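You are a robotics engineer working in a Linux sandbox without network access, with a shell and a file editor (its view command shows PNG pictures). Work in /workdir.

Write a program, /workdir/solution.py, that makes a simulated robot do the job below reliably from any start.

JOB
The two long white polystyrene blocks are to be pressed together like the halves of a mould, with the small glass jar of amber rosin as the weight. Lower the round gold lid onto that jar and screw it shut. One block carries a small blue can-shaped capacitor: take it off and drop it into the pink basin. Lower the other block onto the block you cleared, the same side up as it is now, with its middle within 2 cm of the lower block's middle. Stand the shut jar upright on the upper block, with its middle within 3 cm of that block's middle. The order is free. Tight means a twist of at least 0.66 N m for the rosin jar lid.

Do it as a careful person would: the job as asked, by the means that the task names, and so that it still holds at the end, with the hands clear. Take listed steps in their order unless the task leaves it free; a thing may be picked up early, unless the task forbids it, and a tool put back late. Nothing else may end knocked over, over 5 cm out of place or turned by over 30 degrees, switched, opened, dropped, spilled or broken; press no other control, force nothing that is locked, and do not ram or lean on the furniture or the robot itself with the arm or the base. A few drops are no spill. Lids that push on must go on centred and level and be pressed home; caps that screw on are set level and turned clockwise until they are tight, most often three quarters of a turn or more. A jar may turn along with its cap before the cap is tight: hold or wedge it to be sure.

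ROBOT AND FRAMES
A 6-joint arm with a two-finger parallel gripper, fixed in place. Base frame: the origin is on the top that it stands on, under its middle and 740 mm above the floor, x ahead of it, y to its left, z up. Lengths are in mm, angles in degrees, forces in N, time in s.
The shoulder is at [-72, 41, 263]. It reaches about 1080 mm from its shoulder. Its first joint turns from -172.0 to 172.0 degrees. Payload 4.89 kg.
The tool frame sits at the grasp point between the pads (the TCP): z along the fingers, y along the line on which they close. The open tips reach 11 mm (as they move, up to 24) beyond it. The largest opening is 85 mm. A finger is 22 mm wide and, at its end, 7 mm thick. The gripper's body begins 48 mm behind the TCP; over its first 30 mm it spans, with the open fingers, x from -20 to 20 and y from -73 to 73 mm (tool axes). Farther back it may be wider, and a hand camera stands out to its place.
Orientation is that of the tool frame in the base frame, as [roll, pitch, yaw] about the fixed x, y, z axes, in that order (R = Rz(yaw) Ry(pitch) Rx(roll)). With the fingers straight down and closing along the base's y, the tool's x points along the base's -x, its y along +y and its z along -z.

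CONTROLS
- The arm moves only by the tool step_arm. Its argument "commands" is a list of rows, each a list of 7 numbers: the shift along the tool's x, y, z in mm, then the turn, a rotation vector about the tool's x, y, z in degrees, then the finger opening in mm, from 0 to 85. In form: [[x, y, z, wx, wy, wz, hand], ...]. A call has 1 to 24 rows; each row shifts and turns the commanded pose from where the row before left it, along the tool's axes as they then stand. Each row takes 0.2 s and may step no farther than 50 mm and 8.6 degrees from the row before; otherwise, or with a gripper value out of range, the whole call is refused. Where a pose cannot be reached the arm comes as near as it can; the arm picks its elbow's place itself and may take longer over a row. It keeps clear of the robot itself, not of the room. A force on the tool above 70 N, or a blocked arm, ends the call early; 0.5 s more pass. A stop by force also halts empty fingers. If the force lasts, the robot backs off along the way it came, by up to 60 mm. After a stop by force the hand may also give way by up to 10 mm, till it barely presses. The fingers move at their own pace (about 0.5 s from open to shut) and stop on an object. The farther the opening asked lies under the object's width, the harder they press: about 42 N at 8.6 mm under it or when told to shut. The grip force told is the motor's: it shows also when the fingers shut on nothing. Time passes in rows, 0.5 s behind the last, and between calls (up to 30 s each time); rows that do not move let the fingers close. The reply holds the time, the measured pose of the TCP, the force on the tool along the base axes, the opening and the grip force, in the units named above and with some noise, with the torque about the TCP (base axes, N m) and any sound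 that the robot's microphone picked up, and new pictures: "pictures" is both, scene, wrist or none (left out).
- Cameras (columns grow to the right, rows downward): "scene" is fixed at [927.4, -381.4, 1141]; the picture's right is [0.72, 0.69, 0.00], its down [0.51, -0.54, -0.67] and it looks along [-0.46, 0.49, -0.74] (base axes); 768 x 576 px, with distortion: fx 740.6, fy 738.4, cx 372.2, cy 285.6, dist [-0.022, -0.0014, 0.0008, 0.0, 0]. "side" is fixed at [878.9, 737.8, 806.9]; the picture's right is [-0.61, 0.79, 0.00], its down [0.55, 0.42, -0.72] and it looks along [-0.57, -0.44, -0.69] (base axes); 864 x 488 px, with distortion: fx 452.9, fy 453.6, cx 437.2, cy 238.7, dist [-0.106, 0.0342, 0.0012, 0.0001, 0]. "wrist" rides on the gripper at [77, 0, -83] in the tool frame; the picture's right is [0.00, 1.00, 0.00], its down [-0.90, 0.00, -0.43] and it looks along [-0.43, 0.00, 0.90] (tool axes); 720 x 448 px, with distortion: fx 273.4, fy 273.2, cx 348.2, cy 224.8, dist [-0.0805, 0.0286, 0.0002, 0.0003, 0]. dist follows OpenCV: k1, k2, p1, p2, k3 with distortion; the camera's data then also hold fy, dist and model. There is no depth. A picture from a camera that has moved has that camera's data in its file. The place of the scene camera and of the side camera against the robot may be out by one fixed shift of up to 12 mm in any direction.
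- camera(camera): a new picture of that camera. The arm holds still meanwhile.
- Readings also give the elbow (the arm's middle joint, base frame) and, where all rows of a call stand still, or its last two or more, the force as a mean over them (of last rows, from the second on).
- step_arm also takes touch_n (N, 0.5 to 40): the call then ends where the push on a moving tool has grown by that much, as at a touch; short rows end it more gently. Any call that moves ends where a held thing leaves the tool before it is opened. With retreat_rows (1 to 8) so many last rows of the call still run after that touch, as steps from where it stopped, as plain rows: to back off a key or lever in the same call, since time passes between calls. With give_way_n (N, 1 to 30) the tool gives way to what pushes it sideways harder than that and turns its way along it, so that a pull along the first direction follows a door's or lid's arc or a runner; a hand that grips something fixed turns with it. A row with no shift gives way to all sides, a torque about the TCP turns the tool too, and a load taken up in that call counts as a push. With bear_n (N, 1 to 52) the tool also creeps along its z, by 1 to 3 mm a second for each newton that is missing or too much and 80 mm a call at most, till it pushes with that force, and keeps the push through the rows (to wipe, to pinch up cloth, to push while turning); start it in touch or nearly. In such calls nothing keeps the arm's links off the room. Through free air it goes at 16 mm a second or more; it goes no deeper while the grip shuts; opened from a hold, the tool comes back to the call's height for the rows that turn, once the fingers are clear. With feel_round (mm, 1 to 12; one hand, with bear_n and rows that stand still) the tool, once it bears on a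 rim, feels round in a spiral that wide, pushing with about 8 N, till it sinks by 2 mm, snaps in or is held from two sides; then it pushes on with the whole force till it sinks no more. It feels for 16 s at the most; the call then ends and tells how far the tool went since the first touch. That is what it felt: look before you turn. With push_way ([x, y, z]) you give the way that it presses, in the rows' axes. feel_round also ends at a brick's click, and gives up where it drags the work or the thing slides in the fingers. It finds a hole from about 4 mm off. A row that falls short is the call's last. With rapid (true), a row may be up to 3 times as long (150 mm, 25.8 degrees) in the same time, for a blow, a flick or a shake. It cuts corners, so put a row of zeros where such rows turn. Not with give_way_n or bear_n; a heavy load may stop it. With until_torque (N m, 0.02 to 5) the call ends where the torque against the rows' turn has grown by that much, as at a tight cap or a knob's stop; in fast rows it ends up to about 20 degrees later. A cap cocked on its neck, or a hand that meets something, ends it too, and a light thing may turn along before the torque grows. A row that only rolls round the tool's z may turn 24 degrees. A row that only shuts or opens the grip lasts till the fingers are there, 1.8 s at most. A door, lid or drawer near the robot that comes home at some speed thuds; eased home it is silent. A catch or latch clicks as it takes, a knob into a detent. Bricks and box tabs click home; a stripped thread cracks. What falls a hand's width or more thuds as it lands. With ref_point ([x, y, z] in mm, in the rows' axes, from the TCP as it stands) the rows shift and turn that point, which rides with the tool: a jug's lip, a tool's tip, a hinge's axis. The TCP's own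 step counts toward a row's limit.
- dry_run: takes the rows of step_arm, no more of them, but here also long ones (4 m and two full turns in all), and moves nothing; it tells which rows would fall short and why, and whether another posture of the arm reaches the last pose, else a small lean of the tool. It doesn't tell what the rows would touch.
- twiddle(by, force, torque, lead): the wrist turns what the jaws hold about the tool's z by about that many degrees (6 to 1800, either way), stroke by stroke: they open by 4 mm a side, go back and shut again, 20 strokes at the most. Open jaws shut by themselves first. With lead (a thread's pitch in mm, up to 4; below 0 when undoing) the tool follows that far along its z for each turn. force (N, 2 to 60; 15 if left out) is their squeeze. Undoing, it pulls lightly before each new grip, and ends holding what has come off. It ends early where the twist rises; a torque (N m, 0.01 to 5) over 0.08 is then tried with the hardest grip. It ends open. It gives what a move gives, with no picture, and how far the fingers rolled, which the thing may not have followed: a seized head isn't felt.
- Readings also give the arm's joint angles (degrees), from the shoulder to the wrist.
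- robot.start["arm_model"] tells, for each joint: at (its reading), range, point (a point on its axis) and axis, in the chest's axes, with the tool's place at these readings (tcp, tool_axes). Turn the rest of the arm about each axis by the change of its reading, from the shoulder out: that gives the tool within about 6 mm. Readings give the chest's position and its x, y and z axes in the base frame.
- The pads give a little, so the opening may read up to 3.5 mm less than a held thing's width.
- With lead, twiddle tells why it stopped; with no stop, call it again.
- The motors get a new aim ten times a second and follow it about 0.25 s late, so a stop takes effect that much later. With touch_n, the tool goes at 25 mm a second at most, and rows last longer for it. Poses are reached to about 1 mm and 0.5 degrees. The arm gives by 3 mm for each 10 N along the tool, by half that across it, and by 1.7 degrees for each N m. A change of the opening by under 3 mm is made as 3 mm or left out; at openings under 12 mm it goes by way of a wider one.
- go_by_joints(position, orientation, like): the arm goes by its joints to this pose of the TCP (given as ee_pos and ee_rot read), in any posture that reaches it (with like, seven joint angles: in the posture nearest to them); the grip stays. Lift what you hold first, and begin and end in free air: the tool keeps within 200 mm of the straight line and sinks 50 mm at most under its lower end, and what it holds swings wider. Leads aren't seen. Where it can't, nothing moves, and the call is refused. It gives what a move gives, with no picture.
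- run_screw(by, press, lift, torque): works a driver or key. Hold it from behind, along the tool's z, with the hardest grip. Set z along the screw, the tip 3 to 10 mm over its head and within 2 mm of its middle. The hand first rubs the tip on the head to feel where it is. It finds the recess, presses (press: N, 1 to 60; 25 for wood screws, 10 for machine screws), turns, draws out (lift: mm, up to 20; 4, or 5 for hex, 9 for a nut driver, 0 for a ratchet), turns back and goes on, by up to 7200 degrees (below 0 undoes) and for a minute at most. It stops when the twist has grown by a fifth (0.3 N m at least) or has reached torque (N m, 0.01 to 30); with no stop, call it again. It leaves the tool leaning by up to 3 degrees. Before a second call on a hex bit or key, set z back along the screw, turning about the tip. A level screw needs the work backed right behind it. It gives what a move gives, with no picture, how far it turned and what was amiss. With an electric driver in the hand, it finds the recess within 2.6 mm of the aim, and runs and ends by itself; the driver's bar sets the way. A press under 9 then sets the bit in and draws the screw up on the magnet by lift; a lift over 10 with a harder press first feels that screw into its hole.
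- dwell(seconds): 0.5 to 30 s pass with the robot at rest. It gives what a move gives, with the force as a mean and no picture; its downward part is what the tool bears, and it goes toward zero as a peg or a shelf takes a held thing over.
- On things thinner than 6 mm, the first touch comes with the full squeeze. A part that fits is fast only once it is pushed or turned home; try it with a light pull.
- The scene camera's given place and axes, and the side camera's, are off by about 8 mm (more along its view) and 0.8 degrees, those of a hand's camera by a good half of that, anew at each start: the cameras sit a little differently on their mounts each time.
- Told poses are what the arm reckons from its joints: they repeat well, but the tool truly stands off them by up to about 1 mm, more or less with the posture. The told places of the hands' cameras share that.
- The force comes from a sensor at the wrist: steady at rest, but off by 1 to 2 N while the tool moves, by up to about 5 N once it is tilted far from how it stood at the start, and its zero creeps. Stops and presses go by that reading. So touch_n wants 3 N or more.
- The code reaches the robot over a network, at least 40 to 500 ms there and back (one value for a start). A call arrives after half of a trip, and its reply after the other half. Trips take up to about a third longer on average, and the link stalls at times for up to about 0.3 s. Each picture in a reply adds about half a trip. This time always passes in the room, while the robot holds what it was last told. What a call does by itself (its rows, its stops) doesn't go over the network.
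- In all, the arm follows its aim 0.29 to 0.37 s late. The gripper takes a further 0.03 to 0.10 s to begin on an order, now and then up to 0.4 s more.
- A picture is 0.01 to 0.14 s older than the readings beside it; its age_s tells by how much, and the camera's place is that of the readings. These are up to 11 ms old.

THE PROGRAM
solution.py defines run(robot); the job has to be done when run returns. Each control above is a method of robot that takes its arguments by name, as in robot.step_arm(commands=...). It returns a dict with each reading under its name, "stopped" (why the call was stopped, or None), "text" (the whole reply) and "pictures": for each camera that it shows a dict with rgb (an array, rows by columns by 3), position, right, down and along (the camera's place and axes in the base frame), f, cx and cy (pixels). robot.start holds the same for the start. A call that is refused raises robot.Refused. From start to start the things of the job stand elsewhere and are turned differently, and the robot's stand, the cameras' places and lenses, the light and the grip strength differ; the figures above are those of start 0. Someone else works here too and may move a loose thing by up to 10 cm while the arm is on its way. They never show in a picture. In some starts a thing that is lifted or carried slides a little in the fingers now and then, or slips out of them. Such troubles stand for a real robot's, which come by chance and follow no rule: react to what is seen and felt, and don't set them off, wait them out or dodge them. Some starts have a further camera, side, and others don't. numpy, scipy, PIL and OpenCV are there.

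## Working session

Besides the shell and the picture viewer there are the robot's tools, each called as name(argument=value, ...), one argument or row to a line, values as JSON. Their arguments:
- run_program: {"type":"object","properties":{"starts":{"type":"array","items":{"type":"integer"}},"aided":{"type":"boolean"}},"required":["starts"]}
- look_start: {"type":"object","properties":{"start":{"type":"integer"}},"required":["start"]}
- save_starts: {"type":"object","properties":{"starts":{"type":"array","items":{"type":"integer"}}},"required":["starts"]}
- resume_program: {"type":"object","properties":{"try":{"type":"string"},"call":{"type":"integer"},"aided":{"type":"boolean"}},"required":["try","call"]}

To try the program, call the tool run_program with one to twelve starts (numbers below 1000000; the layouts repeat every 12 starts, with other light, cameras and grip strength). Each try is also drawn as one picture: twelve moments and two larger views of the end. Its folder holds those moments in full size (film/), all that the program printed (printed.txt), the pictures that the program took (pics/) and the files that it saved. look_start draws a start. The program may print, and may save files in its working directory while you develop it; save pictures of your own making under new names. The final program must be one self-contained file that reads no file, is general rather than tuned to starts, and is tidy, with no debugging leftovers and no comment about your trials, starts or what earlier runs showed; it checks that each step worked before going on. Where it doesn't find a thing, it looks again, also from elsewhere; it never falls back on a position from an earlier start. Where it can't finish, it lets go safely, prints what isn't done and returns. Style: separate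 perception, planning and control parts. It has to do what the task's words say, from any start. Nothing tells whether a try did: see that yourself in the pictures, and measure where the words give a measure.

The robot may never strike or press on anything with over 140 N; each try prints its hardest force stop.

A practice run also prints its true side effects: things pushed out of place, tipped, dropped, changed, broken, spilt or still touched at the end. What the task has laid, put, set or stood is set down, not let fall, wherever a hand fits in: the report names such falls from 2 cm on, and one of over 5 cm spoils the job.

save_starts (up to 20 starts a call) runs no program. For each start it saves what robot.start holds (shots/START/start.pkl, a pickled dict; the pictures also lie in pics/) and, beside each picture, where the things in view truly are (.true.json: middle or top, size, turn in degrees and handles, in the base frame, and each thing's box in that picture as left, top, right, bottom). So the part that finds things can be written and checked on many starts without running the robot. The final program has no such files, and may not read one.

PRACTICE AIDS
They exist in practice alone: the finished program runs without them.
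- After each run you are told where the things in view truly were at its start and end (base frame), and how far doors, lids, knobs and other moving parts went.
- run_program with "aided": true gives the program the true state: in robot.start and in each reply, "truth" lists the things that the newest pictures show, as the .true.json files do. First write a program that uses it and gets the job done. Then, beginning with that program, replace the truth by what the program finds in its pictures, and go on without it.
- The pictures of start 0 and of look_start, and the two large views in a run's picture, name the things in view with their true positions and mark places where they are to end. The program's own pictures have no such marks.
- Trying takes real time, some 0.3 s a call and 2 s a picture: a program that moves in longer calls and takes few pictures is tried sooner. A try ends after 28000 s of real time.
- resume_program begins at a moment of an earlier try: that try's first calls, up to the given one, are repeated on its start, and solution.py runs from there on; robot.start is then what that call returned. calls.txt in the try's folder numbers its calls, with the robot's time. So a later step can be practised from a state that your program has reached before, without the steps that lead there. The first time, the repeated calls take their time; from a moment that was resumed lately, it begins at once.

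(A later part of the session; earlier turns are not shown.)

View /workdir/tmp/a.png

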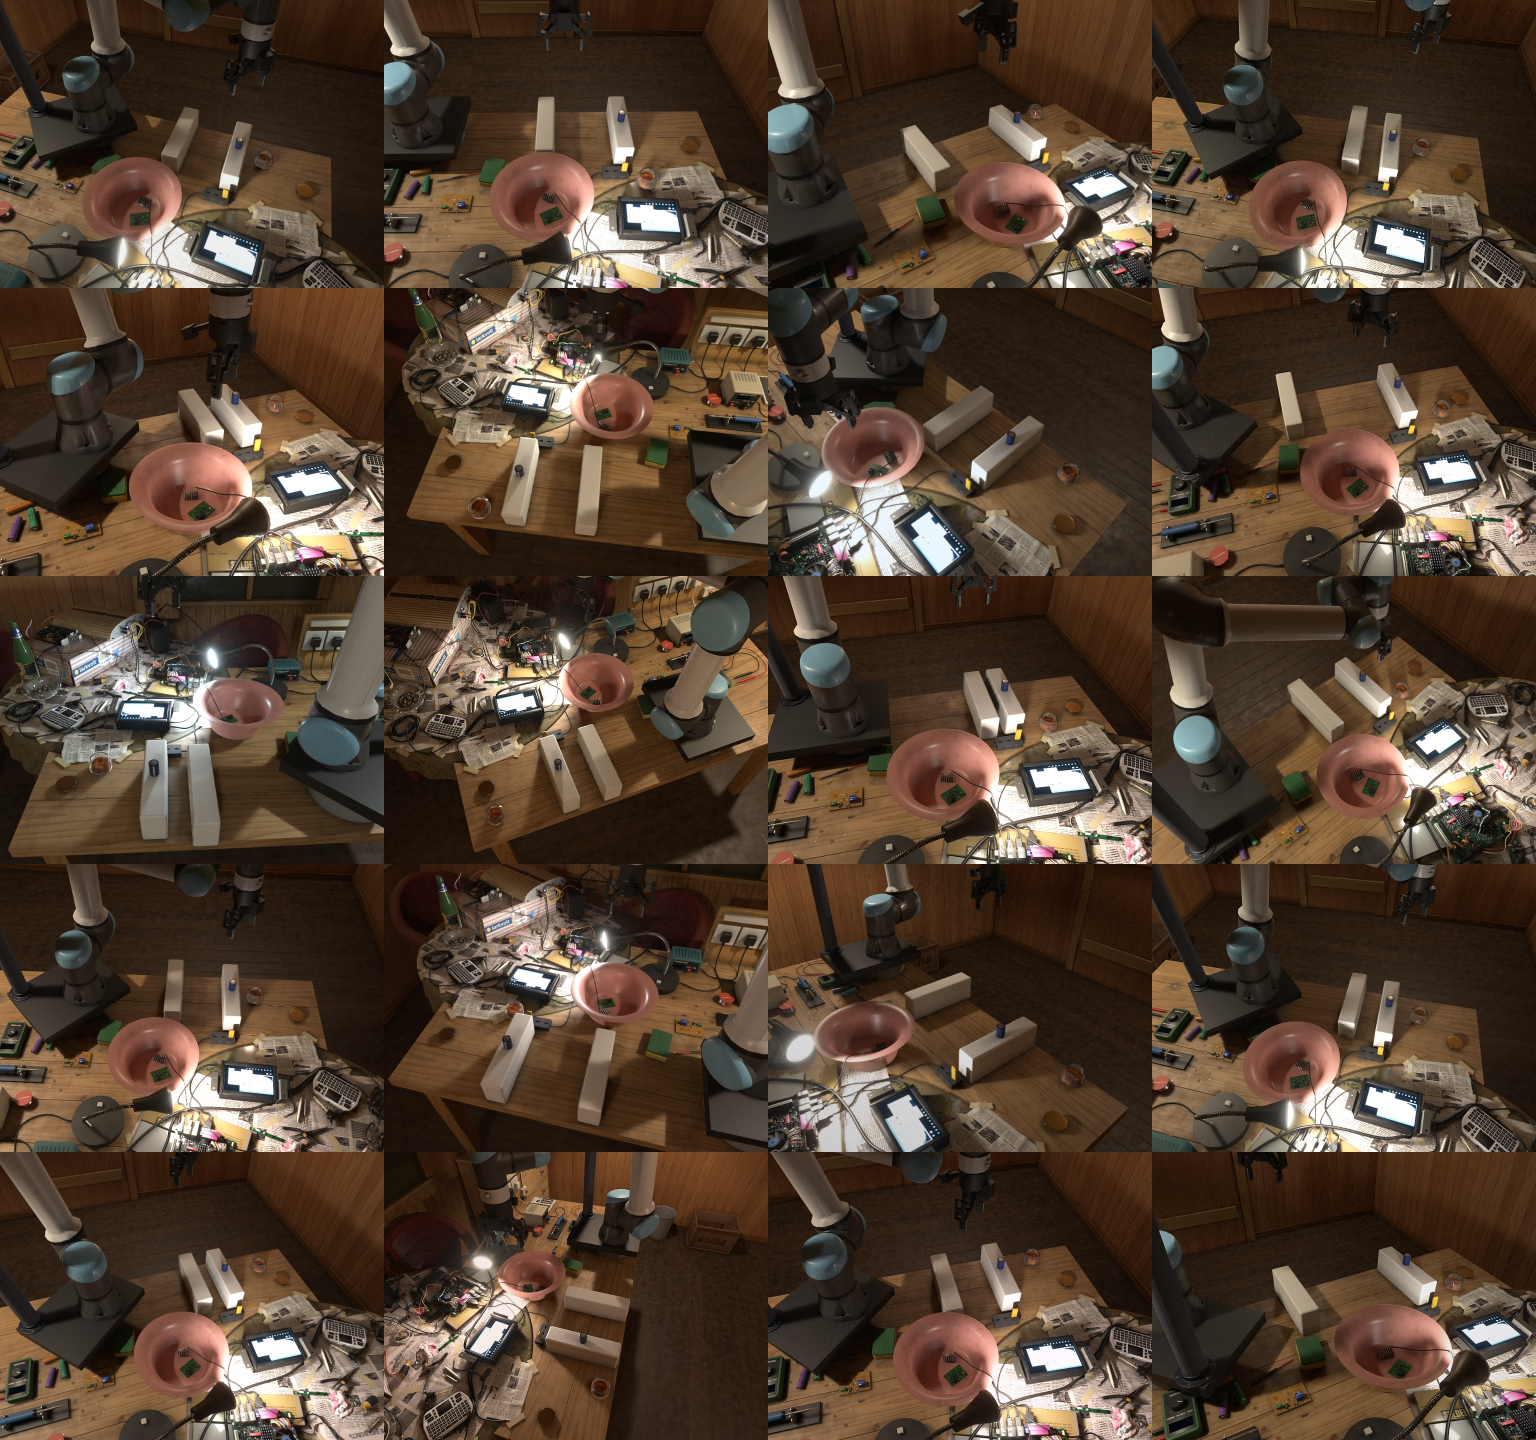

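View /workdir/tmp/b.png

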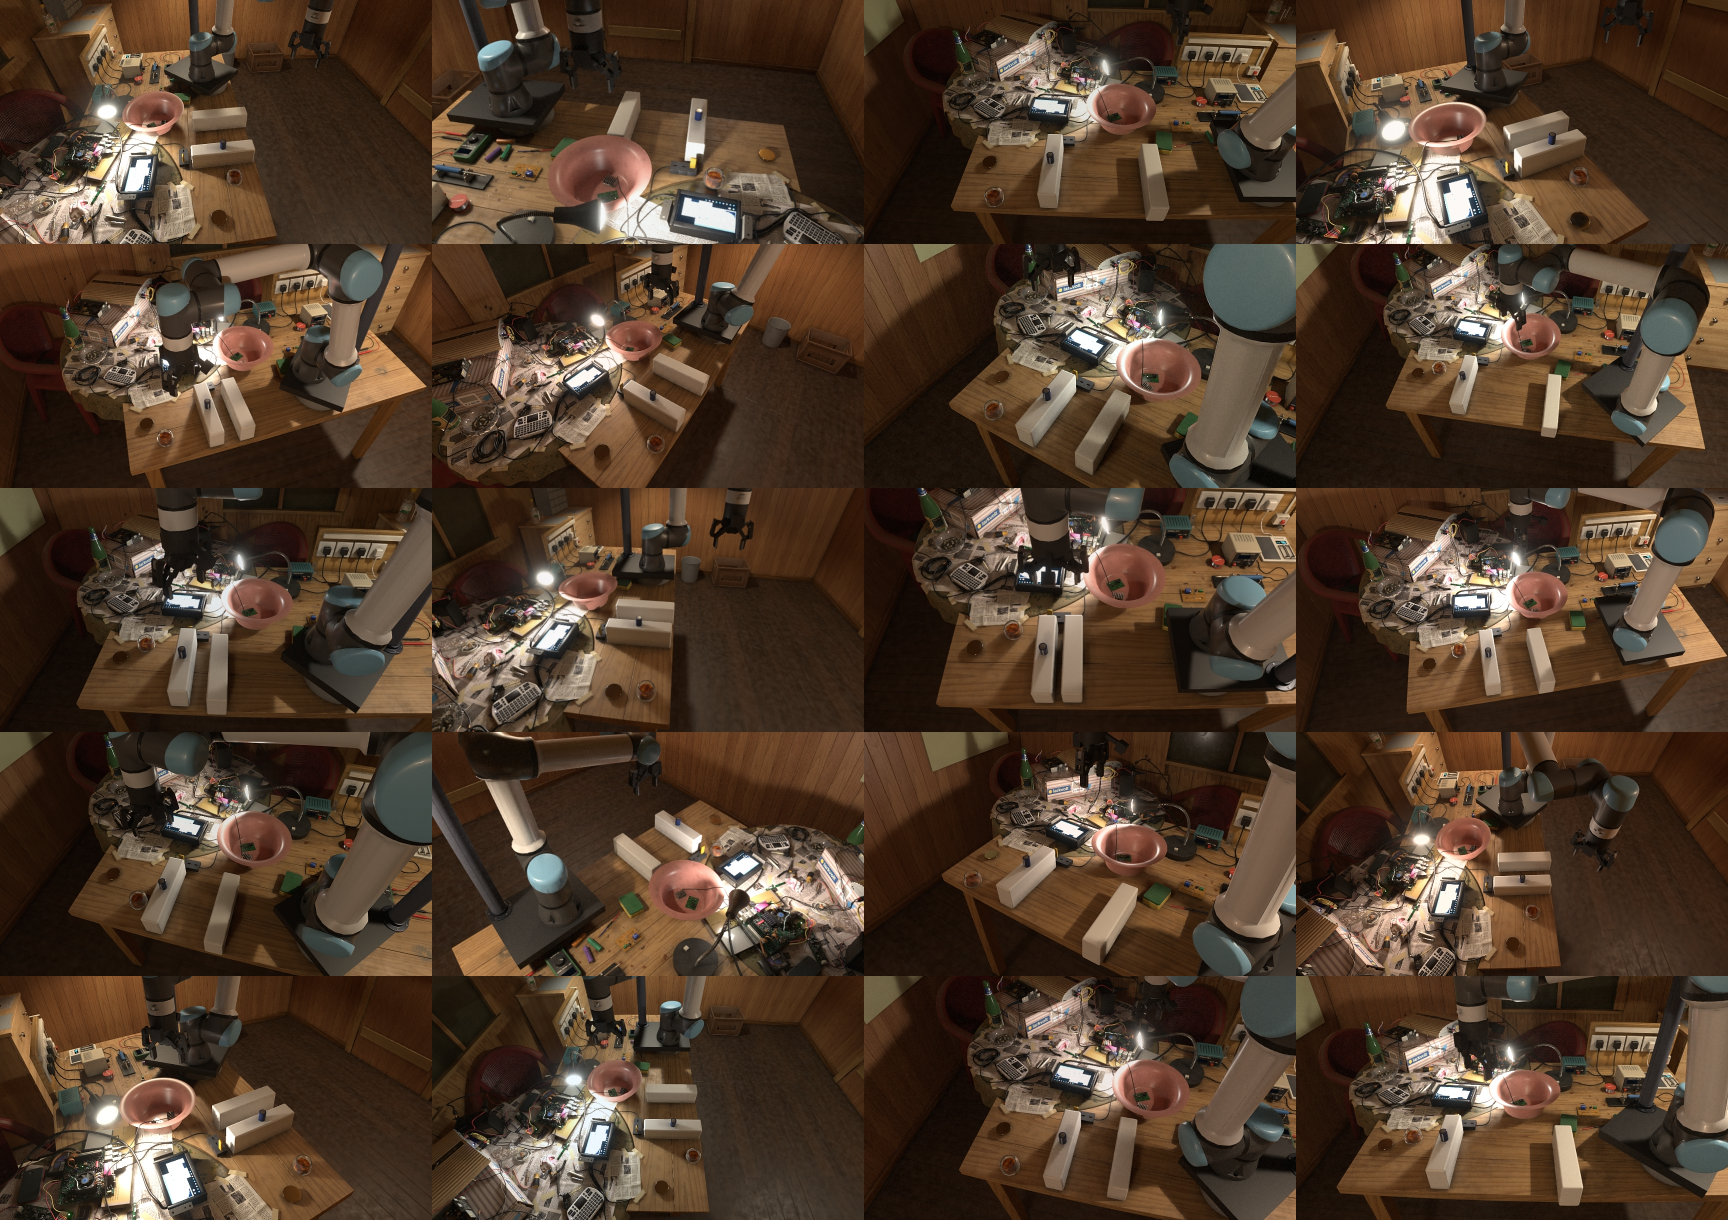

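```bash
cd /workdir; cat > tmp/base.py <<'E'
import numpy as np, pickle
from scipy.spatial.transform import Rotation as Rot
def down(yaw):
    """tool x axis heading = yaw"""
    c,s=np.cos(np.radians(yaw)),np.sin(np.radians(yaw))
    return np.array([[c,s,0],[s,-c,0],[0,0,-1.]])
class Arm:
    def __init__(s,robot):
        s.r=robot; s.last=robot.start; s.hand=robot.start['opening'] if robot.start['opening']<80 else 85; s.n=0
    @property
    def p(s): return np.array(s.last['ee_pos'],float)
    @property
    def R(s): return Rot.from_euler('xyz',s.last['ee_rot'],degrees=True).as_matrix()
    @property
    def yaw(s): return np.degrees(np.arctan2(s.R[1,0],s.R[0,0]))
    def show(s,tag=''):
        l=s.last
        print(tag,'t',l['time_s'],l['ee_pos'],l['ee_rot'],'F',l['contact_force'],'T',l['torque'],'op',l['opening'],l['grasp_force'],'j',l['joint angles'][0],l['joint angles'][-1],l['stopped'])
    def step(s,rows,**k):
        s.last=s.r.step_arm(commands=[[float(v) for v in r] for r in rows],**k); return s.last
    def rows(s,p,R,mm=40,deg=8):
        p0,R0=s.p,s.R
        rv=Rot.from_matrix(R0.T@R).as_rotvec()
        n=int(max(1,np.ceil(np.linalg.norm(p-p0)/mm),np.ceil(np.degrees(np.linalg.norm(rv))/deg)))
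        out=[]
        for i in range(n):
            Ri=R0@Rot.from_rotvec(rv*i/n).as_matrix()
            out.append([*(Ri.T@(p-p0)/n),*np.degrees(rv/n),s.hand])
        return out
    def go(s,p,yaw=None,R=None,mm=40,deg=8,**k):
        p=np.array(p,float)
        if R is None: R=down(s.yaw if yaw is None else yaw)
        rows=s.rows(p,R,mm,deg)
        while rows:
            s.step(rows[:24],**k); rows=rows[24:]
            if s.last['stopped']: break
    def grip(s,w,n=1):
        s.hand=w; s.step([[0,0,0,0,0,0,w]]*n)
    def pic(s,cam='wrist'):
        o=s.r.camera(camera=cam); return o
E
cat tmp/base.py > solution.py; cat >> solution.py <<'E'
def run(robot):
    a=Arm(robot); log=[]
    def snap(tag):
        o=a.pic(); log.append((tag,dict(a.last,pictures=None),o)); a.show(tag)
    a.go([403,403,350],225); snap('over')
    print({k:(v if k!='pictures' else None) for k,v in log[-1][2].items()})
    a.go([403,403,180],225); snap('cap')
    a.go([448,497,200],225); snap('jar200')
    a.go([448,497,130],315); snap('jar130')
    a.go([448,497,90],315); snap('jar90')
    a.go([448,497,200],315)
    a.go([615,544,150],225); snap('lid150')
    a.go([615,544,70],225); snap('lid70')
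    a.go([560,560,120],315)
    R=down(315)@Rot.from_euler('y',-45,degrees=True).as_matrix()
    a.go([448+50,497-50,130],R=R); snap('jarside')
    a.go([448+50,497-50,300],225)
    a.go([428,11,300],180); snap('basin')
    pickle.dump(log,open('log.pkl','wb'))
E
```

```text
(no output)
```

run_program(
  starts=[0],
  aided=true,
)

```text
start 0: the program ran to its end; ended at 30 s after 21 calls; force stops 0; side effects: none; picture: runs/003_start0/film.png
truly, at the start (base frame, mm): rosin jar middle [448.0, 497.0, 21.0], turned -136.0 degrees; dead capacitor middle [403.0, 403.0, 108.0], turned -135.0 degrees; scrap basin middle [428.0, 11.0, 52.0], turned -135.0 degrees; polystyrene packing block middle [242.0, 264.0, 45.0], turned -135.0 degrees; polystyrene packing block middle [403.0, 403.0, 45.0], turned -135.0 degrees
truly, at the end (base frame, mm): rosin jar middle [448.0, 497.0, 21.0], turned -136.0 degrees; dead capacitor middle [403.0, 403.0, 108.0], turned -135.0 degrees; scrap basin middle [428.0, 11.0, 52.0], turned -135.0 degrees; polystyrene packing block middle [242.0, 264.0, 45.0], turned -135.0 degrees; polystyrene packing block middle [403.0, 403.0, 45.0], turned -135.0 degrees; black wire offcut middle [526.0, 24.0, 63.0]; old heat sink middle [413.0, 47.0, 13.0], turned -150.0 degrees; scrap circuit board middle [459.0, 11.0, 9.0], turned -110.0 degrees; hub cable middle [532.0, 85.0, 7.0]; gooseneck lamp middle [509.0, -184.0, 99.0], turned -135.0 degrees; touch screen cable middle [594.0, 59.0, 11.0]; screen cable middle [585.0, 74.0, 7.0]; sound jack plug middle [641.0, -60.0, 40.0], turned -147.0 degrees; lamp switch middle [424.0, -205.0, 33.0], slid to 12.0 (shut 0.0, open 12.0); screen power plug middle [633.0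, -69.0, 28.0], turned -147.0 degrees; sponge middle [216.0, -18.0, 16.0]
truly, parts that move: up arrow key slides from 0 (shut) to 1 (open) mm: -0 at the start, -0 to -0 on the way, -0 at the end; slash key slides from 0 (shut) to 1 (open) mm: -0 at the start, -0 to -0 on the way, -0 at the end; enter key slides from 0 (shut) to 1 (open) mm: -0 at the start, -0 to -0 on the way, -0 at the end; close bracket key slides from 0 (shut) to 1 (open) mm: -0 at the start, -0 to -0 on the way, -0 at the end; forward arrow key slides from 0 (shut) to 1 (open) mm: -0 at the start, -0 to -0 on the way, -0 at the end; equals key slides from 0 (shut) to 1 (open) mm: -0 at the start, -0 to -0 on the way, -0 at the end; quote key slides from 0 (shut) to 1 (open) mm: -0 at the start, -0 to -0 on the way, -0 at the end; back arrow key slides from 0 (shut) to 1 (open) mm: -0 at the start, -0 to -0 on the way, -0 at the end
over t 2.7 [403.7, 402.4, 350.7] [179.9, 0.1, -135.0] F [0.1, 0.1, 0.2] T [-0.02, 0.02, -0.01] op 85.2 0.0 j 34.8 -10.2 None
{'stopped': None, 'text': 'taken', 'taken': '', 'truth': [{'name': 'rosin jar', 'centre': [448.0, 497.0, 21.0], 'size': [64.0, 64.0, 41.0], 'yaw': -136.0, 'tilt': 0, 'foot_top_z': [0.0, 41.0]}, {'name': 'dead capacitor', 'centre': [403.0, 403.0, 108.0], 'size': [25.0, 25.0, 36.0], 'yaw': -135.0, 'tilt': 0, 'foot_top_z': [90.0, 126.0]}, {'name': 'scrap basin', 'centre': [428.0, 11.0, 52.0], 'size': [290.0, 283.0, 103.0], 'yaw': -135.0, 'tilt': 0, 'foot_top_z': [0.0, 103.0]}, {'name': 'polystyrene packing block', 'centre': [242.0, 264.0, 45.0], 'size': [60.0, 260.0, 90.0], 'yaw': -135.0, 'tilt': 0, 'foot_top_z': [0.0, 90.0]}, {'name': 'polystyrene packing block', 'centre': [403.0, 403.0, 45.0], 'size': [60.0, 260.0, 90.0], 'yaw': -135.0, 'tilt':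 0, 'foot_top_z': [0.0, 90.0]}, {'name': 'memory stick', 'centre': [518.0, 285.0, 35.0], 'size': [18.0, 8.0, 54.0], 'yaw': -135.0, 'tilt': 0, 'foot_top_z': [8.0, 62.0]}, {'name': 'usb hub', 'centre': [499.0, 265.0, 9.0], 'size': [84.0, 40.0, 18.0], 'yaw': -135.0, 'tilt': 0, 'foot_top_z': [0.0, 18.0]}, {'name': 'rosin jar lid', 'centre': [615.0, 544.0, 5.0], 'size': [57.0, 57.0, 9.0], 'yaw': -135.0, 'tilt': 0, 'foot_top_z': [0.0, 9.0]}], 'pictures': None}
cap t 4.8 [402.6, 402.6, 180.1] [180.0, -0.1, -135.0] F [-0.2, -0.2, 0.1] T [0.02, -0.04, -0.02] op 85.2 0.0 j 34.9 -10.0 None
jar200 t 6.4 [447.7, 497.0, 199.5] [-179.9, -0.1, -135.0] F [0.1, 0.0, -0.1] T [-0.01, 0.0, -0.02] op 85.2 0.1 j 39.8 -5.2 None
jar130 t 9.8 [448.0, 497.1, 130.0] [180.0, 0.0, -45.1] F [0.1, -0.1, 0.4] T [0.01, 0.01, 0.0] op 85.2 0.2 j 39.8 -95.1 None
jar90 t 11.2 [448.1, 497.4, 90.3] [180.0, 0.0, -45.2] F [0.0, -0.2, 0.2] T [0.03, 0.01, -0.01] op 85.2 0.0 j 39.8 -95.0 None
lid150 t 15.9 [614.5, 544.8, 150.6] [179.8, 0.0, -135.1] F [0.0, -0.2, 0.3] T [0.02, 0.01, -0.03] op 85.2 0.0 j 34.5 -10.4 None
lid70 t 17.5 [615.7, 543.5, 70.4] [-179.6, -0.1, -135.0] F [0.0, 0.0, 0.4] T [0.0, 0.01, -0.01] op 85.2 0.1 j 34.6 -10.4 None
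jarside t 22.9 [497.5, 447.0, 130.2] [-179.9, 45.3, -45.2] F [-1.2, -3.1, -2.5] T [0.52, 0.07, -0.32] op 85.2 0.0 j 18.2 -125.4 None
basin t 29.7 [426.2, 12.1, 299.9] [-180.0, 0.0, 179.8] F [0.6, 0.0, -0.3] T [0.0, 0.09, -0.02] op 85.2 0.1 j -19.5 -19.3 None
```

```bash
cd /workdir; ls runs/003_start0 runs/003_start0/pics; cat runs/003_start0/calls.txt | head -30 | cut -c1-200; cat > tmp/mont.py <<'E'
import sys,cv2,numpy as np
def mont(files,out,cols=2,scale=1.0,gamma=1.0):
    ims=[cv2.imread(f) if isinstance(f,str) else f for f in files]
    h=max(i.shape[0] for i in ims); w=max(i.shape[1] for i in ims)
    ims=[cv2.copyMakeBorder(i,0,h-i.shape[0],0,w-i.shape[1],cv2.BORDER_CONSTANT) for i in ims]
    while len(ims)%cols: ims.append(np.zeros_like(ims[0]))
    m=np.vstack([np.hstack(ims[k:k+cols]) for k in range(0,len(ims),cols)])
    if scale!=1: m=cv2.resize(m,None,fx=scale,fy=scale,interpolation=cv2.INTER_AREA if scale<1 else cv2.INTER_CUBIC)
    if gamma!=1: m=(255*(m/255.)**gamma).astype(np.uint8)
    cv2.imwrite(out,m)
if __name__=='__main__':
    mont(sys.argv[4:],sys.argv[1],int(sys.argv[2]),float(sys.argv[3]))
E
python3 tmp/mont.py tmp/a.png 2 1 $(ls runs/003_start0/pics/*wrist.png | tail -9 | head -8)
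```

```text
runs/003_start0:
calls.txt
film
film.png
log.pkl
pics
printed.txt
solution.py

runs/003_start0/pics:
000_scene.json
000_scene.png
000_side.json
000_side.png
000_wrist.json
000_wrist.png
002_wrist.json
002_wrist.png
004_wrist.json
004_wrist.png
007_wrist.json
007_wrist.png
009_wrist.json
009_wrist.png
011_wrist.json
011_wrist.png
015_wrist.json
015_wrist.png
017_wrist.json
017_wrist.png
021_wrist.json
021_wrist.png
025_wrist.json
025_wrist.png
1 2.7 s step_arm
2 2.8 s camera
3 4.8 s step_arm
4 4.9 s camera
5 6.4 s step_arm
6 6.5 s camera
7 9.8 s step_arm
8 9.9 s camera
9 11.2 s step_arm
10 11.3 s camera
11 12.8 s step_arm
12 15.9 s step_arm
13 16.1 s camera
14 17.5 s step_arm
15 17.7 s camera
16 20.9 s step_arm
17 22.9 s step_arm
18 23.1 s camera
19 26.5 s step_arm
20 29.7 s step_arm
21 29.9 s camera
```

View /workdir/tmp/a.png

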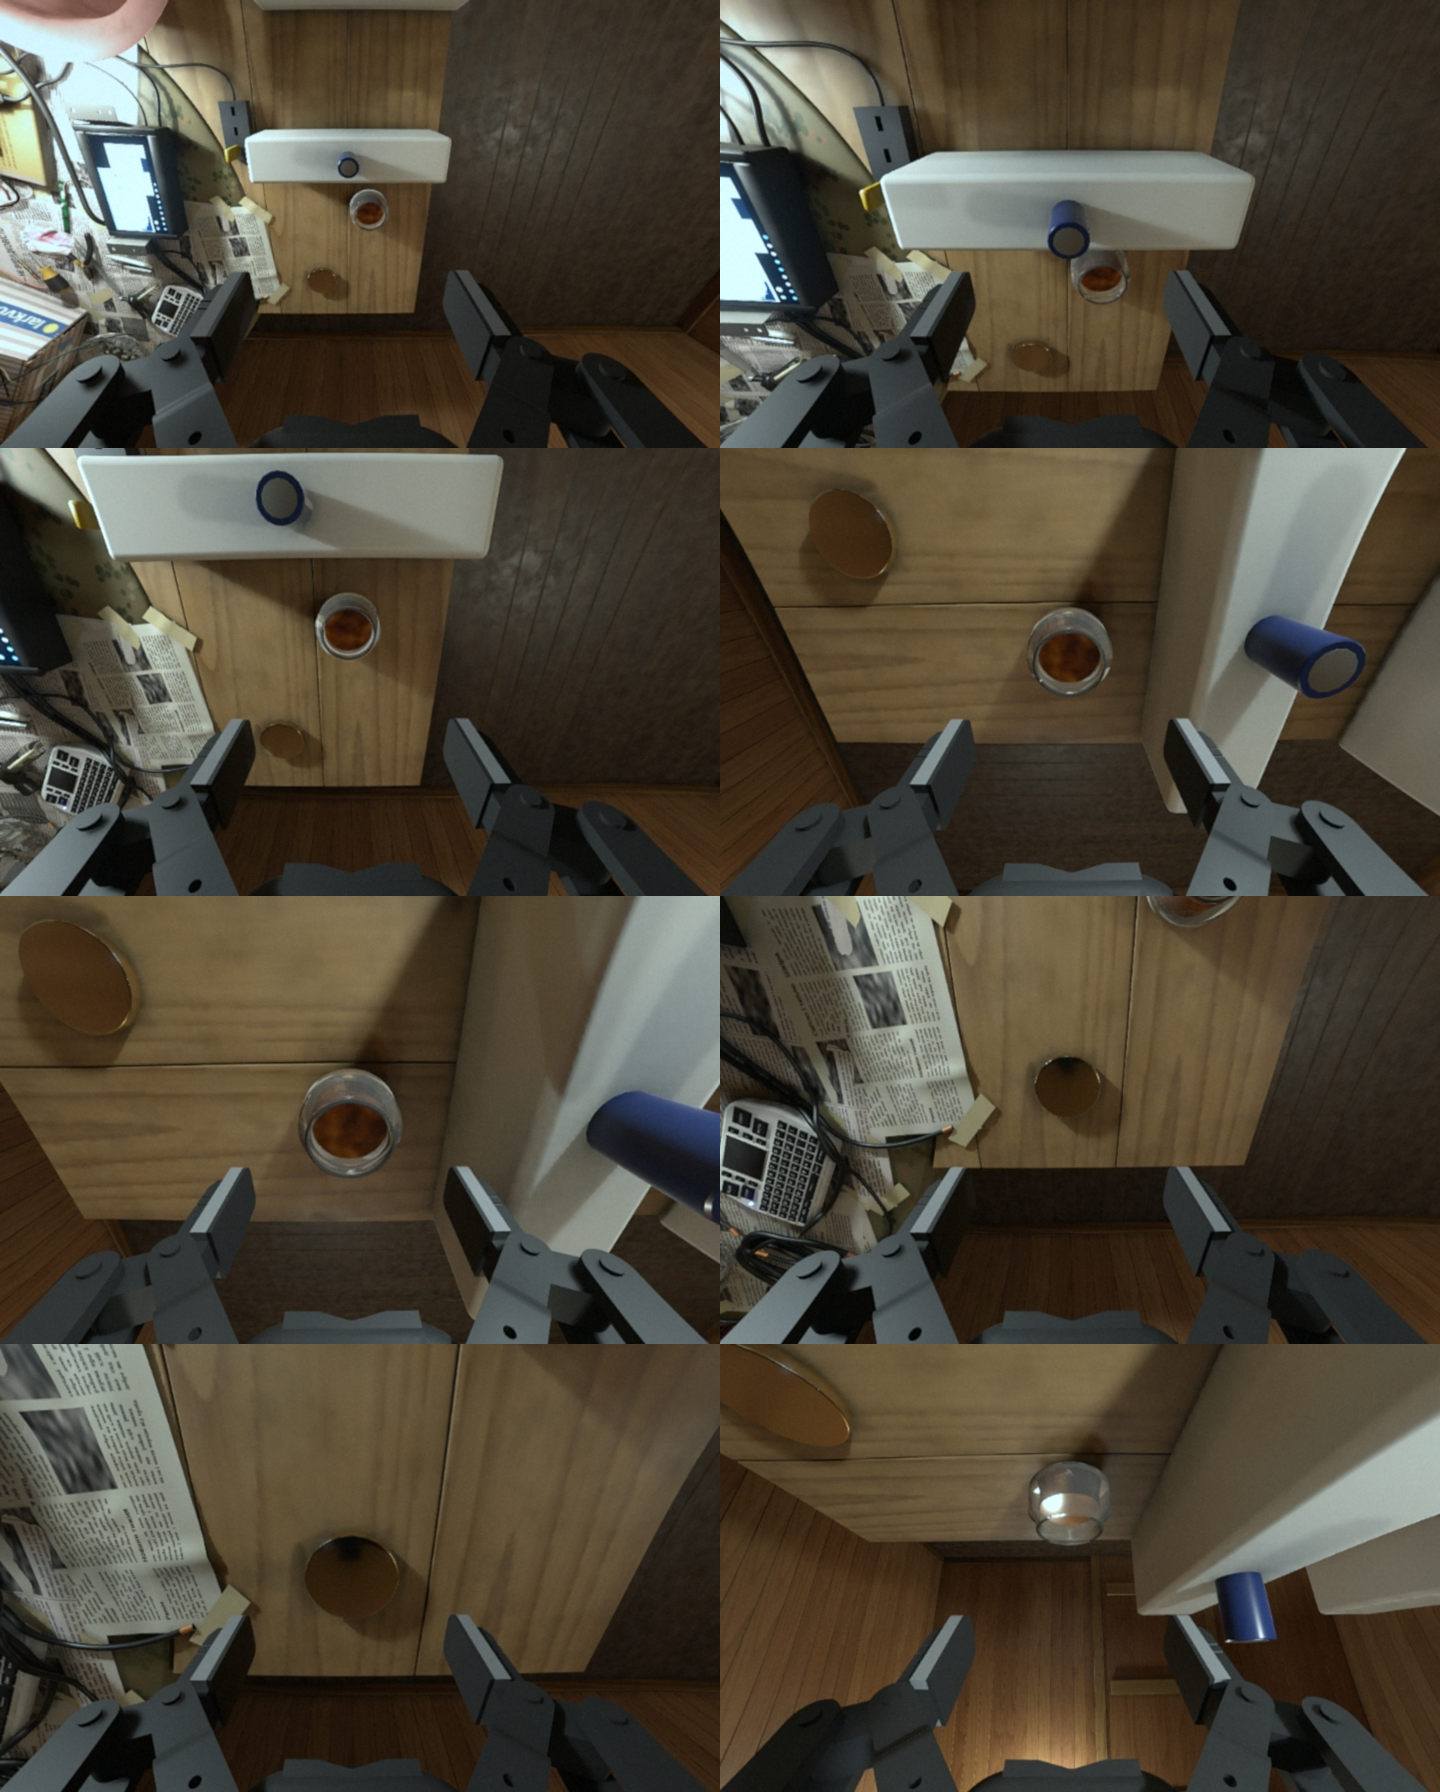

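```bash
cd /workdir; python3 -c "
import cv2,sys
sys.path.insert(0,'tmp')
from mont import mont
d='runs/003_start0/pics/'
def c(n,x,y,r=65): return cv2.resize(cv2.imread(d+n+'_wrist.png')[y-r:y+r,x-r:x+r],(480,480),interpolation=cv2.INTER_CUBIC)
mont([c('011',350,228),c('021',350,160),c('009',350,205),c('017',352,232),c('015',347,190),c('011',80,80,75)],'tmp/a.png',3,1,0.75)
"
```

```text
(no output)
```

View /workdir/tmp/a.png

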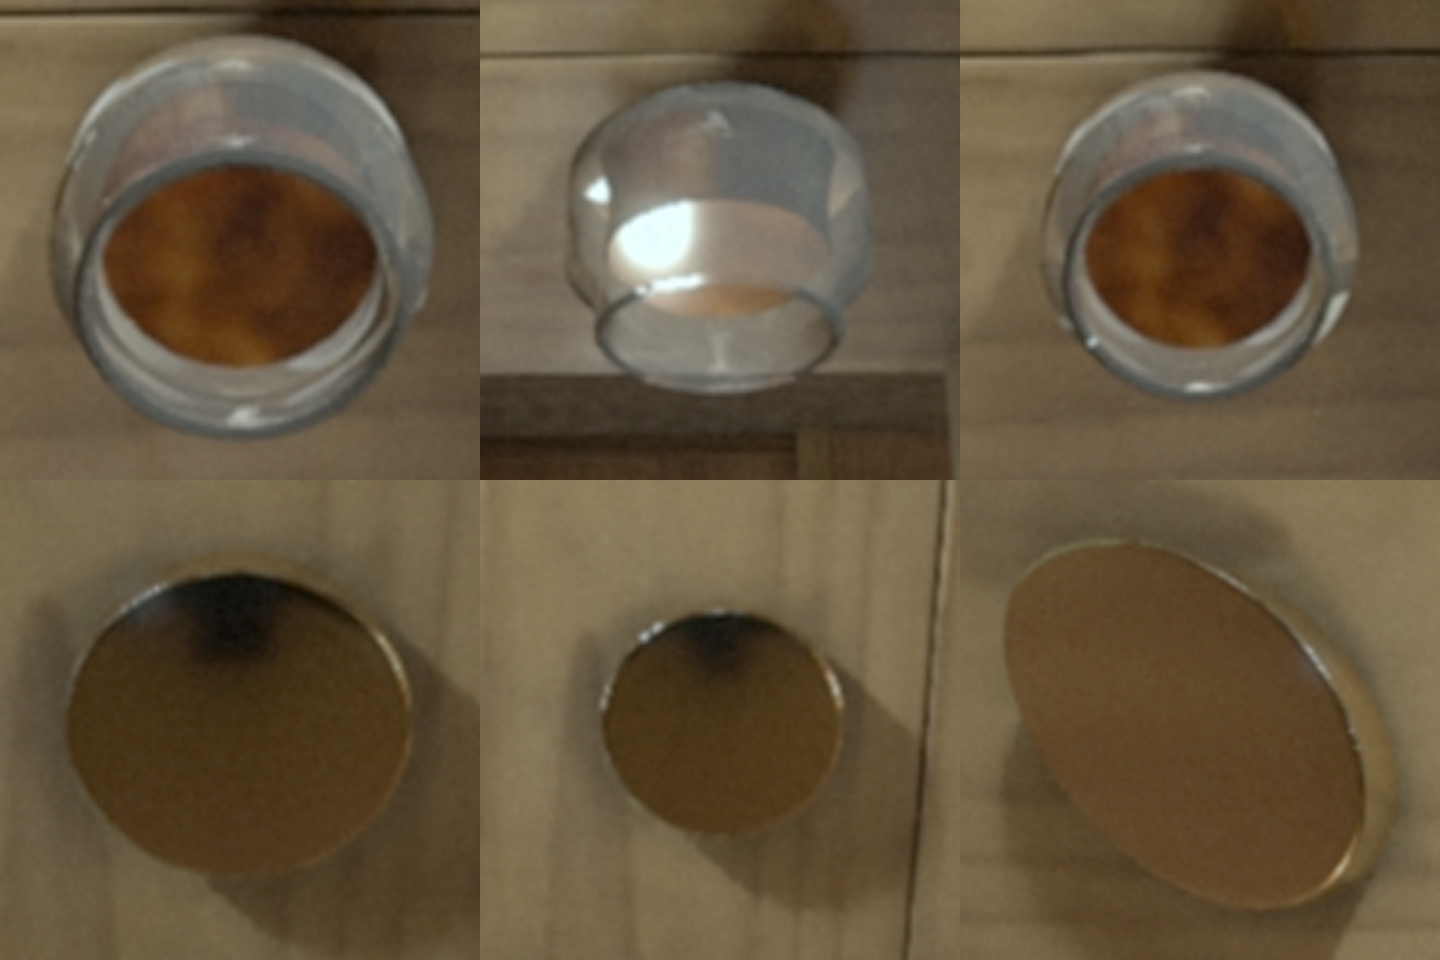

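```bash
cd /workdir; cat tmp/base.py > solution.py; cat >> solution.py <<'E'
def run(robot):
    a=Arm(robot)
    lid=np.array([580.1,509.1]); jar=np.array([469,533.])
    def still(n=3,**k): a.step([[0,0,0,0,0,0,a.hand]]*n,**k)
    a.go([*lid,200],225)
    a.go([*lid,200],315)
    free=lid+[-70,70]
    for w in (85,57):
        a.grip(w,3); a.go([*free,40],315); still(); a.show('above')
        a.go([*free,5],315,mm=2,touch_n=4); a.show('touch'); still(); a.show('rest')
        a.go([*free,40],315); still(); a.show('up')
    a.grip(70,3)
    a.go([*lid,40],315); a.go([*lid,22],315,mm=5); still(); a.show('at lid')
    a.grip(45,4); a.show('grip'); a.pic()
    a.go([*lid,100],315); still(); a.show('lifted'); a.pic()
    a.go([*jar,100],315); a.go([*jar,100],360+15); a.go([*jar,70],15); still(); a.show('over jar'); a.pic()
    a.go([*jar,45],15,mm=2,touch_n=4); a.show('touch'); still(); a.show('rest'); a.pic()
    still(5,bear_n=10); a.show('bear')
    for i in range(14):
        a.step([[0,0,0,0,0,8,a.hand]]*3+[[0,0,0,0,0,0,a.hand]]*2,bear_n=10); a.show('turn')
        t=[t for t in a.pic()['truth'] if 'rosin' in t['name']]; print('   ',[(q['centre'],q['yaw'],q['tilt']) for q in t])
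    print(a.last['text'])
    a.grip(80,3); a.go([*jar,130]); print([t for t in a.pic()['truth'] if 'rosin' in t['name']])
E
```

```text
(no output)
```

run_program(
  starts=[4],
  aided=true,
)

```text
start 4: the program ran to its end; ended at 91 s after 65 calls; force stops 0; side effects: none; picture: runs/004_start4/film.png
truly, at the start (base frame, mm): rosin jar middle [469.0, 533.0, 21.0], turned -53.0 degrees; dead capacitor middle [368.0, 368.0, 108.0], turned -135.0 degrees; scrap basin middle [392.0, -24.0, 52.0], turned -135.0 degrees; polystyrene packing block middle [276.0, 286.0, 45.0], turned -135.0 degrees; polystyrene packing block middle [368.0, 368.0, 45.0], turned -135.0 degrees
truly, at the end (base frame, mm): rosin jar middle [562.0, 501.0, 21.0], turned -61.0 degrees; dead capacitor middle [368.0, 368.0, 108.0], turned -135.0 degrees; scrap basin middle [392.0, -24.0, 52.0], turned -135.0 degrees; polystyrene packing block middle [276.0, 286.0, 45.0], turned -135.0 degrees; polystyrene packing block middle [368.0, 368.0, 45.0], turned -135.0 degrees; rosin jar lid middle [623.0, 513.0, 5.0], turned -121.0 degrees; memory stick middle [483.0, 250.0, 35.0], turned -135.0 degrees; usb hub middle [463.0, 230.0, 9.0], turned -135.0 degrees; reversing camera lead middle [747.0, 347.0, 4.0]; up arrow key middle [788.0, 369.0, 14.0], slid to -0.0 (shut 0.0, open 1.0); enter key middle [798.0, 381.0, 14.0], slid to -0.0 (shut 0.0, open 1.0); slash key middle [789.0, 360.0, 14.0], slid to -0.0 (shut 0.0, open 1.0); forward arrow key middle [799.0, 371.0, 14.0], slid to -0.0 (shut 0.0, open 1.0); close bracket key middle [791.0, 350.0, 14.0], slid to -0.0 (shut 0.0, open 1.0); quote key middle [800.0, 362.0, 14.0], slid to -0.0 (shut 0.0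, open 1.0); back arrow key middle [810.0, 373.0, 14.0], slid to -0.0 (shut 0.0, open 1.0)
truly, parts that move: up arrow key slides from 0 (shut) to 1 (open) mm: -0 at the start, -0 to -0 on the way, -0 at the end; enter key slides from 0 (shut) to 1 (open) mm: -0 at the start, -0 to -0 on the way, -0 at the end; slash key slides from 0 (shut) to 1 (open) mm: -0 at the start, -0 to -0 on the way, -0 at the end; forward arrow key slides from 0 (shut) to 1 (open) mm: -0 at the start, -0 to -0 on the way, -0 at the end; close bracket key slides from 0 (shut) to 1 (open) mm: -0 at the start, -0 to -0 on the way, -0 at the end; quote key slides from 0 (shut) to 1 (open) mm: -0 at the start, -0 to -0 on the way, -0 at the end; back arrow key slides from 0 (shut) to 1 (open) mm: -0 at the start, -0 to -0 on the way, -0 at the end; del key slides from 0 (shut) to 1 (open) mm: -0 at the start, -0 to -0 on the way, -0 at the end
-10.0 None
    [([562.0, 501.0, 21.0], -61.0, 0), ([623.0, 513.0, 5.0], -121.0, 0)]
turn t 69.7 [470.4, 533.4, 21.5] [-179.7, 0.1, -152.7] F [0.8, 0.0, 10.0] T [-0.04, -0.01, 0.14] op 45.2 1.5 j 41.0 13.7 None
    [([562.0, 501.0, 21.0], -61.0, 0), ([623.0, 513.0, 5.0], -121.0, 0)]
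turn t 71.9 [471.7, 532.9, 21.6] [179.9, 0.3, -176.8] F [3.6, -1.8, 11.6] T [-0.22, -0.09, 0.18] op 45.2 2.2 j 40.9 37.7 None
    [([562.0, 501.0, 21.0], -61.0, 0), ([623.0, 513.0, 5.0], -121.0, 0)]
turn t 74.2 [471.4, 533.0, 21.6] [-180.0, 0.2, 159.2] F [2.5, -3.8, 10.7] T [-0.11, 0.03, 0.15] op 45.2 1.7 j 40.9 61.7 None
    [([562.0, 501.0, 21.0], -61.0, 0), ([623.0, 513.0, 5.0], -121.0, 0)]
turn t 76.4 [470.4, 533.2, 21.5] [-180.0, 0.1, 135.4] F [1.0, -2.3, 13.6] T [-0.18, 0.17, 0.18] op 45.2 1.8 j 41.0 85.6 None
    [([562.0, 501.0, 21.0], -61.0, 0), ([623.0, 513.0, 5.0], -121.0, 0)]
turn t 78.7 [470.3, 532.7, 21.5] [179.9, 0.0, 111.1] F [1.1, -1.2, 9.0] T [-0.15, 0.04, 0.16] op 45.2 1.4 j 40.9 109.8 None
    [([562.0, 501.0, 21.0], -61.0, 0), ([623.0, 513.0, 5.0], -121.0, 0)]
turn t 81.0 [470.0, 533.5, 21.5] [179.9, -0.1, 87.1] F [-0.9, -0.7, 11.2] T [-0.07, 0.06, 0.19] op 45.2 1.8 j 41.0 133.8 None
    [([562.0, 501.0, 21.0], -61.0, 0), ([623.0, 513.0, 5.0], -121.0, 0)]
turn t 83.2 [470.5, 533.8, 21.6] [179.8, -0.3, 63.1] F [1.1, -0.8, 10.7] T [-0.18, -0.13, 0.09] op 45.2 1.6 j 41.0 157.9 None
    [([562.0, 501.0, 21.0], -61.0, 0), ([623.0, 513.0, 5.0], -121.0, 0)]
turn t 85.1 [471.5, 533.5, 21.6] [-180.0, -0.5, 45.7] F [1.5, 1.2, 10.4] T [-0.15, -0.1, 0.15] op 45.2 2.1 j 40.9 175.2 None
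    [([562.0, 501.0, 21.0], -61.0, 0), ([623.0, 513.0, 5.0], -121.0, 0)]
time_s: 85.1
ee_pos: [471.5, 533.5, 21.6]
ee_rot: [-180.0, -0.5, 45.7]
contact_force: [1.5, 1.2, 10.4]
torque: [-0.15, -0.1, 0.15]
opening: 45.2
grasp_force: 2.1
joint angles: [40.9, 45.6, 0.0, 93.9, 139.9, 89.9, 175.2]
elbow: [284.9, 204.0, 560.8]
out of reach, approached as far as the arm can: row 3 (row 3: joint 6 at its end (1 is at the shoulder); short by 0.0 mm and 6.0 degrees)
joints allow a turn about the tool's z of: [0.0, -350.0]
chest position: [0.1, 0.0, 263.0]
chest axes: [[1.0, 0.0, 0.0002], [0.0, 1.0, 0.0002], [-0.0002, -0.0002, 1.0]]
[{'name': 'rosin jar', 'centre': [562.0, 501.0, 21.0], 'size': [64.0, 64.0, 41.0], 'yaw': -61.0, 'tilt': 0, 'foot_top_z': [0.0, 41.0]}, {'name': 'rosin jar lid', 'centre': [623.0, 513.0, 5.0], 'size': [57.0, 57.0, 9.0], 'yaw': -121.0, 'tilt': 0, 'foot_top_z': [0.0, 9.0]}]
```

```bash
cd /workdir; head -18 runs/004_start4/printed.txt
```

```text
above t 10.8 [510.9, 578.6, 45.7] [179.4, -0.4, -44.8] F [1.9, -3.7, 14.1] T [-0.4, 0.27, 0.11] op 84.4 0.1 j 41.7 -93.5 None
touch t 12.8 [510.9, 579.9, 38.3] [179.7, -0.4, -44.8] F [-0.2, 0.6, -0.5] T [-0.08, -0.03, 0.01] op 85.2 0.1 j 41.8 -93.4 stopped in row 6: the force on the tool changed by as much as was asked; the commanded pose now lies on the row's line, as far along as the tool got
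rest t 14.3 [510.0, 579.1, 39.2] [-179.8, 0.2, -44.8] F [-0.1, 0.2, -1.0] T [-0.03, -0.01, -0.01] op 85.2 0.0 j 41.6 -93.6 None
up t 16.9 [510.0, 579.0, 39.8] [179.7, 0.1, -45.3] F [0.0, -0.1, 0.2] T [0.01, 0.0, 0.0] op 85.2 0.0 j 41.6 -93.1 None
above t 21.2 [510.4, 579.6, 42.5] [-179.9, -0.2, -44.9] F [-1.6, -0.4, 10.5] T [-0.18, 0.35, -0.05] op 58.0 2.8 j 41.7 -93.4 None
touch t 22.5 [510.2, 579.3, 42.6] [179.8, -0.2, -44.9] F [-0.6, -0.6, 0.8] T [-0.03, 0.03, 0.02] op 57.2 0.8 j 41.7 -93.4 stopped in row 3: the force on the tool changed by as much as was asked; the commanded pose now lies on the row's line, as far along as the tool got
rest t 23.9 [510.2, 579.3, 42.8] [-179.7, -0.1, -44.8] F [-0.7, -0.3, 2.3] T [-0.1, 0.04, -0.01] op 57.2 1.3 j 41.7 -93.5 None
up t 26.5 [510.1, 579.5, 42.7] [-179.9, -0.1, -44.8] F [-0.6, 0.0, 6.1] T [-0.17, 0.07, -0.02] op 57.6 1.1 j 41.7 -93.5 None
at lid t 33.8 [579.9, 507.8, 35.7] [178.2, -0.3, -45.1] F [-9.7, -6.3, 35.7] T [-1.09, 1.2, -0.21] op 75.6 18.2 j 33.9 -101.0 None
grip t 36.1 [583.3, 510.4, 30.3] [-178.6, -0.4, -44.7] F [-0.5, 1.0, 21.3] T [0.04, -0.28, -0.02] op 48.8 4.9 j 33.8 -101.5 None
lifted t 39.2 [577.4, 508.6, 89.3] [179.0, 0.3, -45.2] F [0.4, 0.6, -0.9] T [-0.09, 0.06, 0.0] op 44.8 0.1 j 33.8 -101.0 None
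over jar t 46.4 [469.0, 533.2, 69.7] [-180.0, 0.0, 14.8] F [0.2, 0.0, 0.9] T [0.01, 0.04, 0.01] op 44.8 0.0 j 41.0 -153.8 None
touch t 50.3 [469.1, 533.0, 45.0] [-180.0, 0.0, 14.8] F [0.3, 0.3, -0.2] T [-0.04, 0.05, 0.0] op 44.8 0.0 j 41.0 -153.8 None
rest t 51.8 [469.2, 533.1, 45.2] [-180.0, 0.0, 14.8] F [-0.1, 0.4, 0.0] T [-0.05, -0.01, 0.01] op 44.8 0.1 j 41.0 -153.8 None
bear t 54.0 [469.1, 533.3, 25.2] [-180.0, 0.0, 14.8] F [-0.5, -0.1, 0.6] T [0.02, -0.07, 0.01] op 44.8 0.0 j 41.0 -153.8 None
turn t 55.9 [471.6, 532.9, 21.6] [-179.9, -0.2, -8.8] F [3.8, -1.6, 9.6] T [-0.22, 0.01, 0.16] op 45.2 1.7 j 40.9 -130.3 None
    [([562.0, 501.0, 21.0], -61.0, 0), ([623.0, 513.0, 5.0], -121.0, 0)]
turn t 58.2 [471.2, 532.8, 21.6] [-180.0, -0.2, -32.8] F [1.3, -3.1, 9.7] T [-0.04, 0.09, 0.18] op 45.2 1.3 j 40.9 -106.3 None
```

View /workdir/runs/004_start4/film.png

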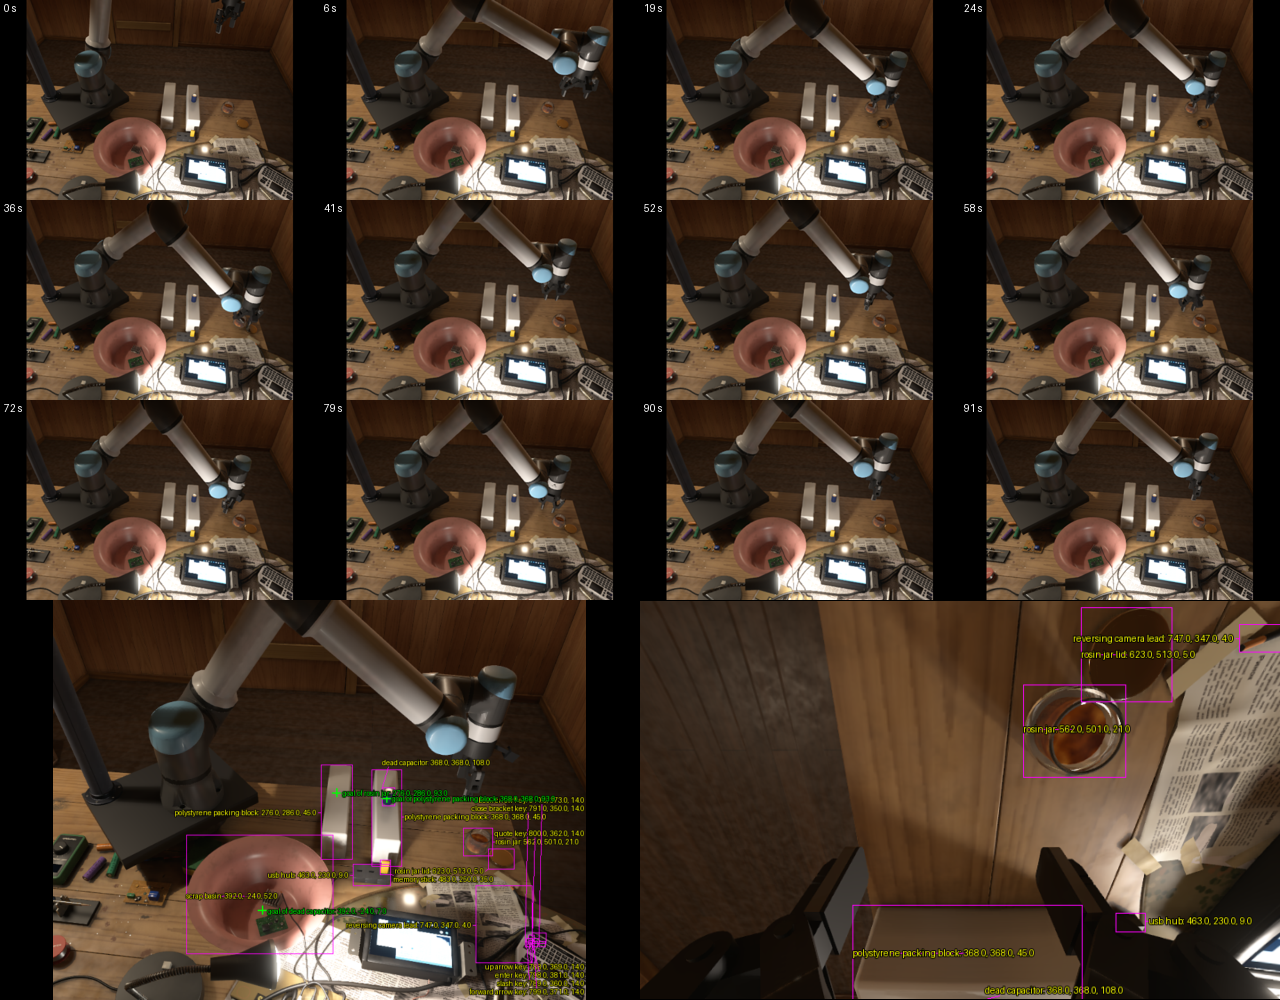

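```bash
cd /workdir; cat tmp/base.py > solution.py; cat >> solution.py <<'E'
def run(robot):
    a=Arm(robot)
    lid=np.array([580.1,509.1]); jar=np.array([469,533.])
    def still(n=3,**k): a.step([[0,0,0,0,0,0,a.hand]]*n,**k)
    def tr():
        t=[t for t in a.pic()['truth'] if 'rosin' in t['name']]; print('   ',[(q['centre'],q['yaw'],q['tilt']) for q in t])
    a.go([*lid,200],225)
    a.go([*lid,200],315)
    a.grip(64,3)
    a.go([*lid,40],315); still(); a.go([*lid,10],315,mm=2,touch_n=4); a.show('touch'); still(); a.show('at lid')
    a.go([*lid,a.p[2]+2.0],315)
    a.grip(45,4); a.show('grip'); tr()
    a.go([*lid,100],315); still(); a.show('lifted'); tr()
    a.go([*jar,100],315); a.go([*jar,100],360+15); a.go([*jar,70],15); still(); a.show('over jar'); tr()
    a.go([*jar,45],15,mm=2,touch_n=4); a.show('touch'); still(); a.show('rest'); tr()
    still(5,bear_n=10); a.show('bear')
    for i in range(13):
        a.step([[0,0,0,0,0,8,a.hand]]*3+[[0,0,0,0,0,0,a.hand]]*2,bear_n=10); a.show('turn'); tr()
    a.grip(80,3); a.go([*jar,130]); tr()
E
```

```text
(no output)
```

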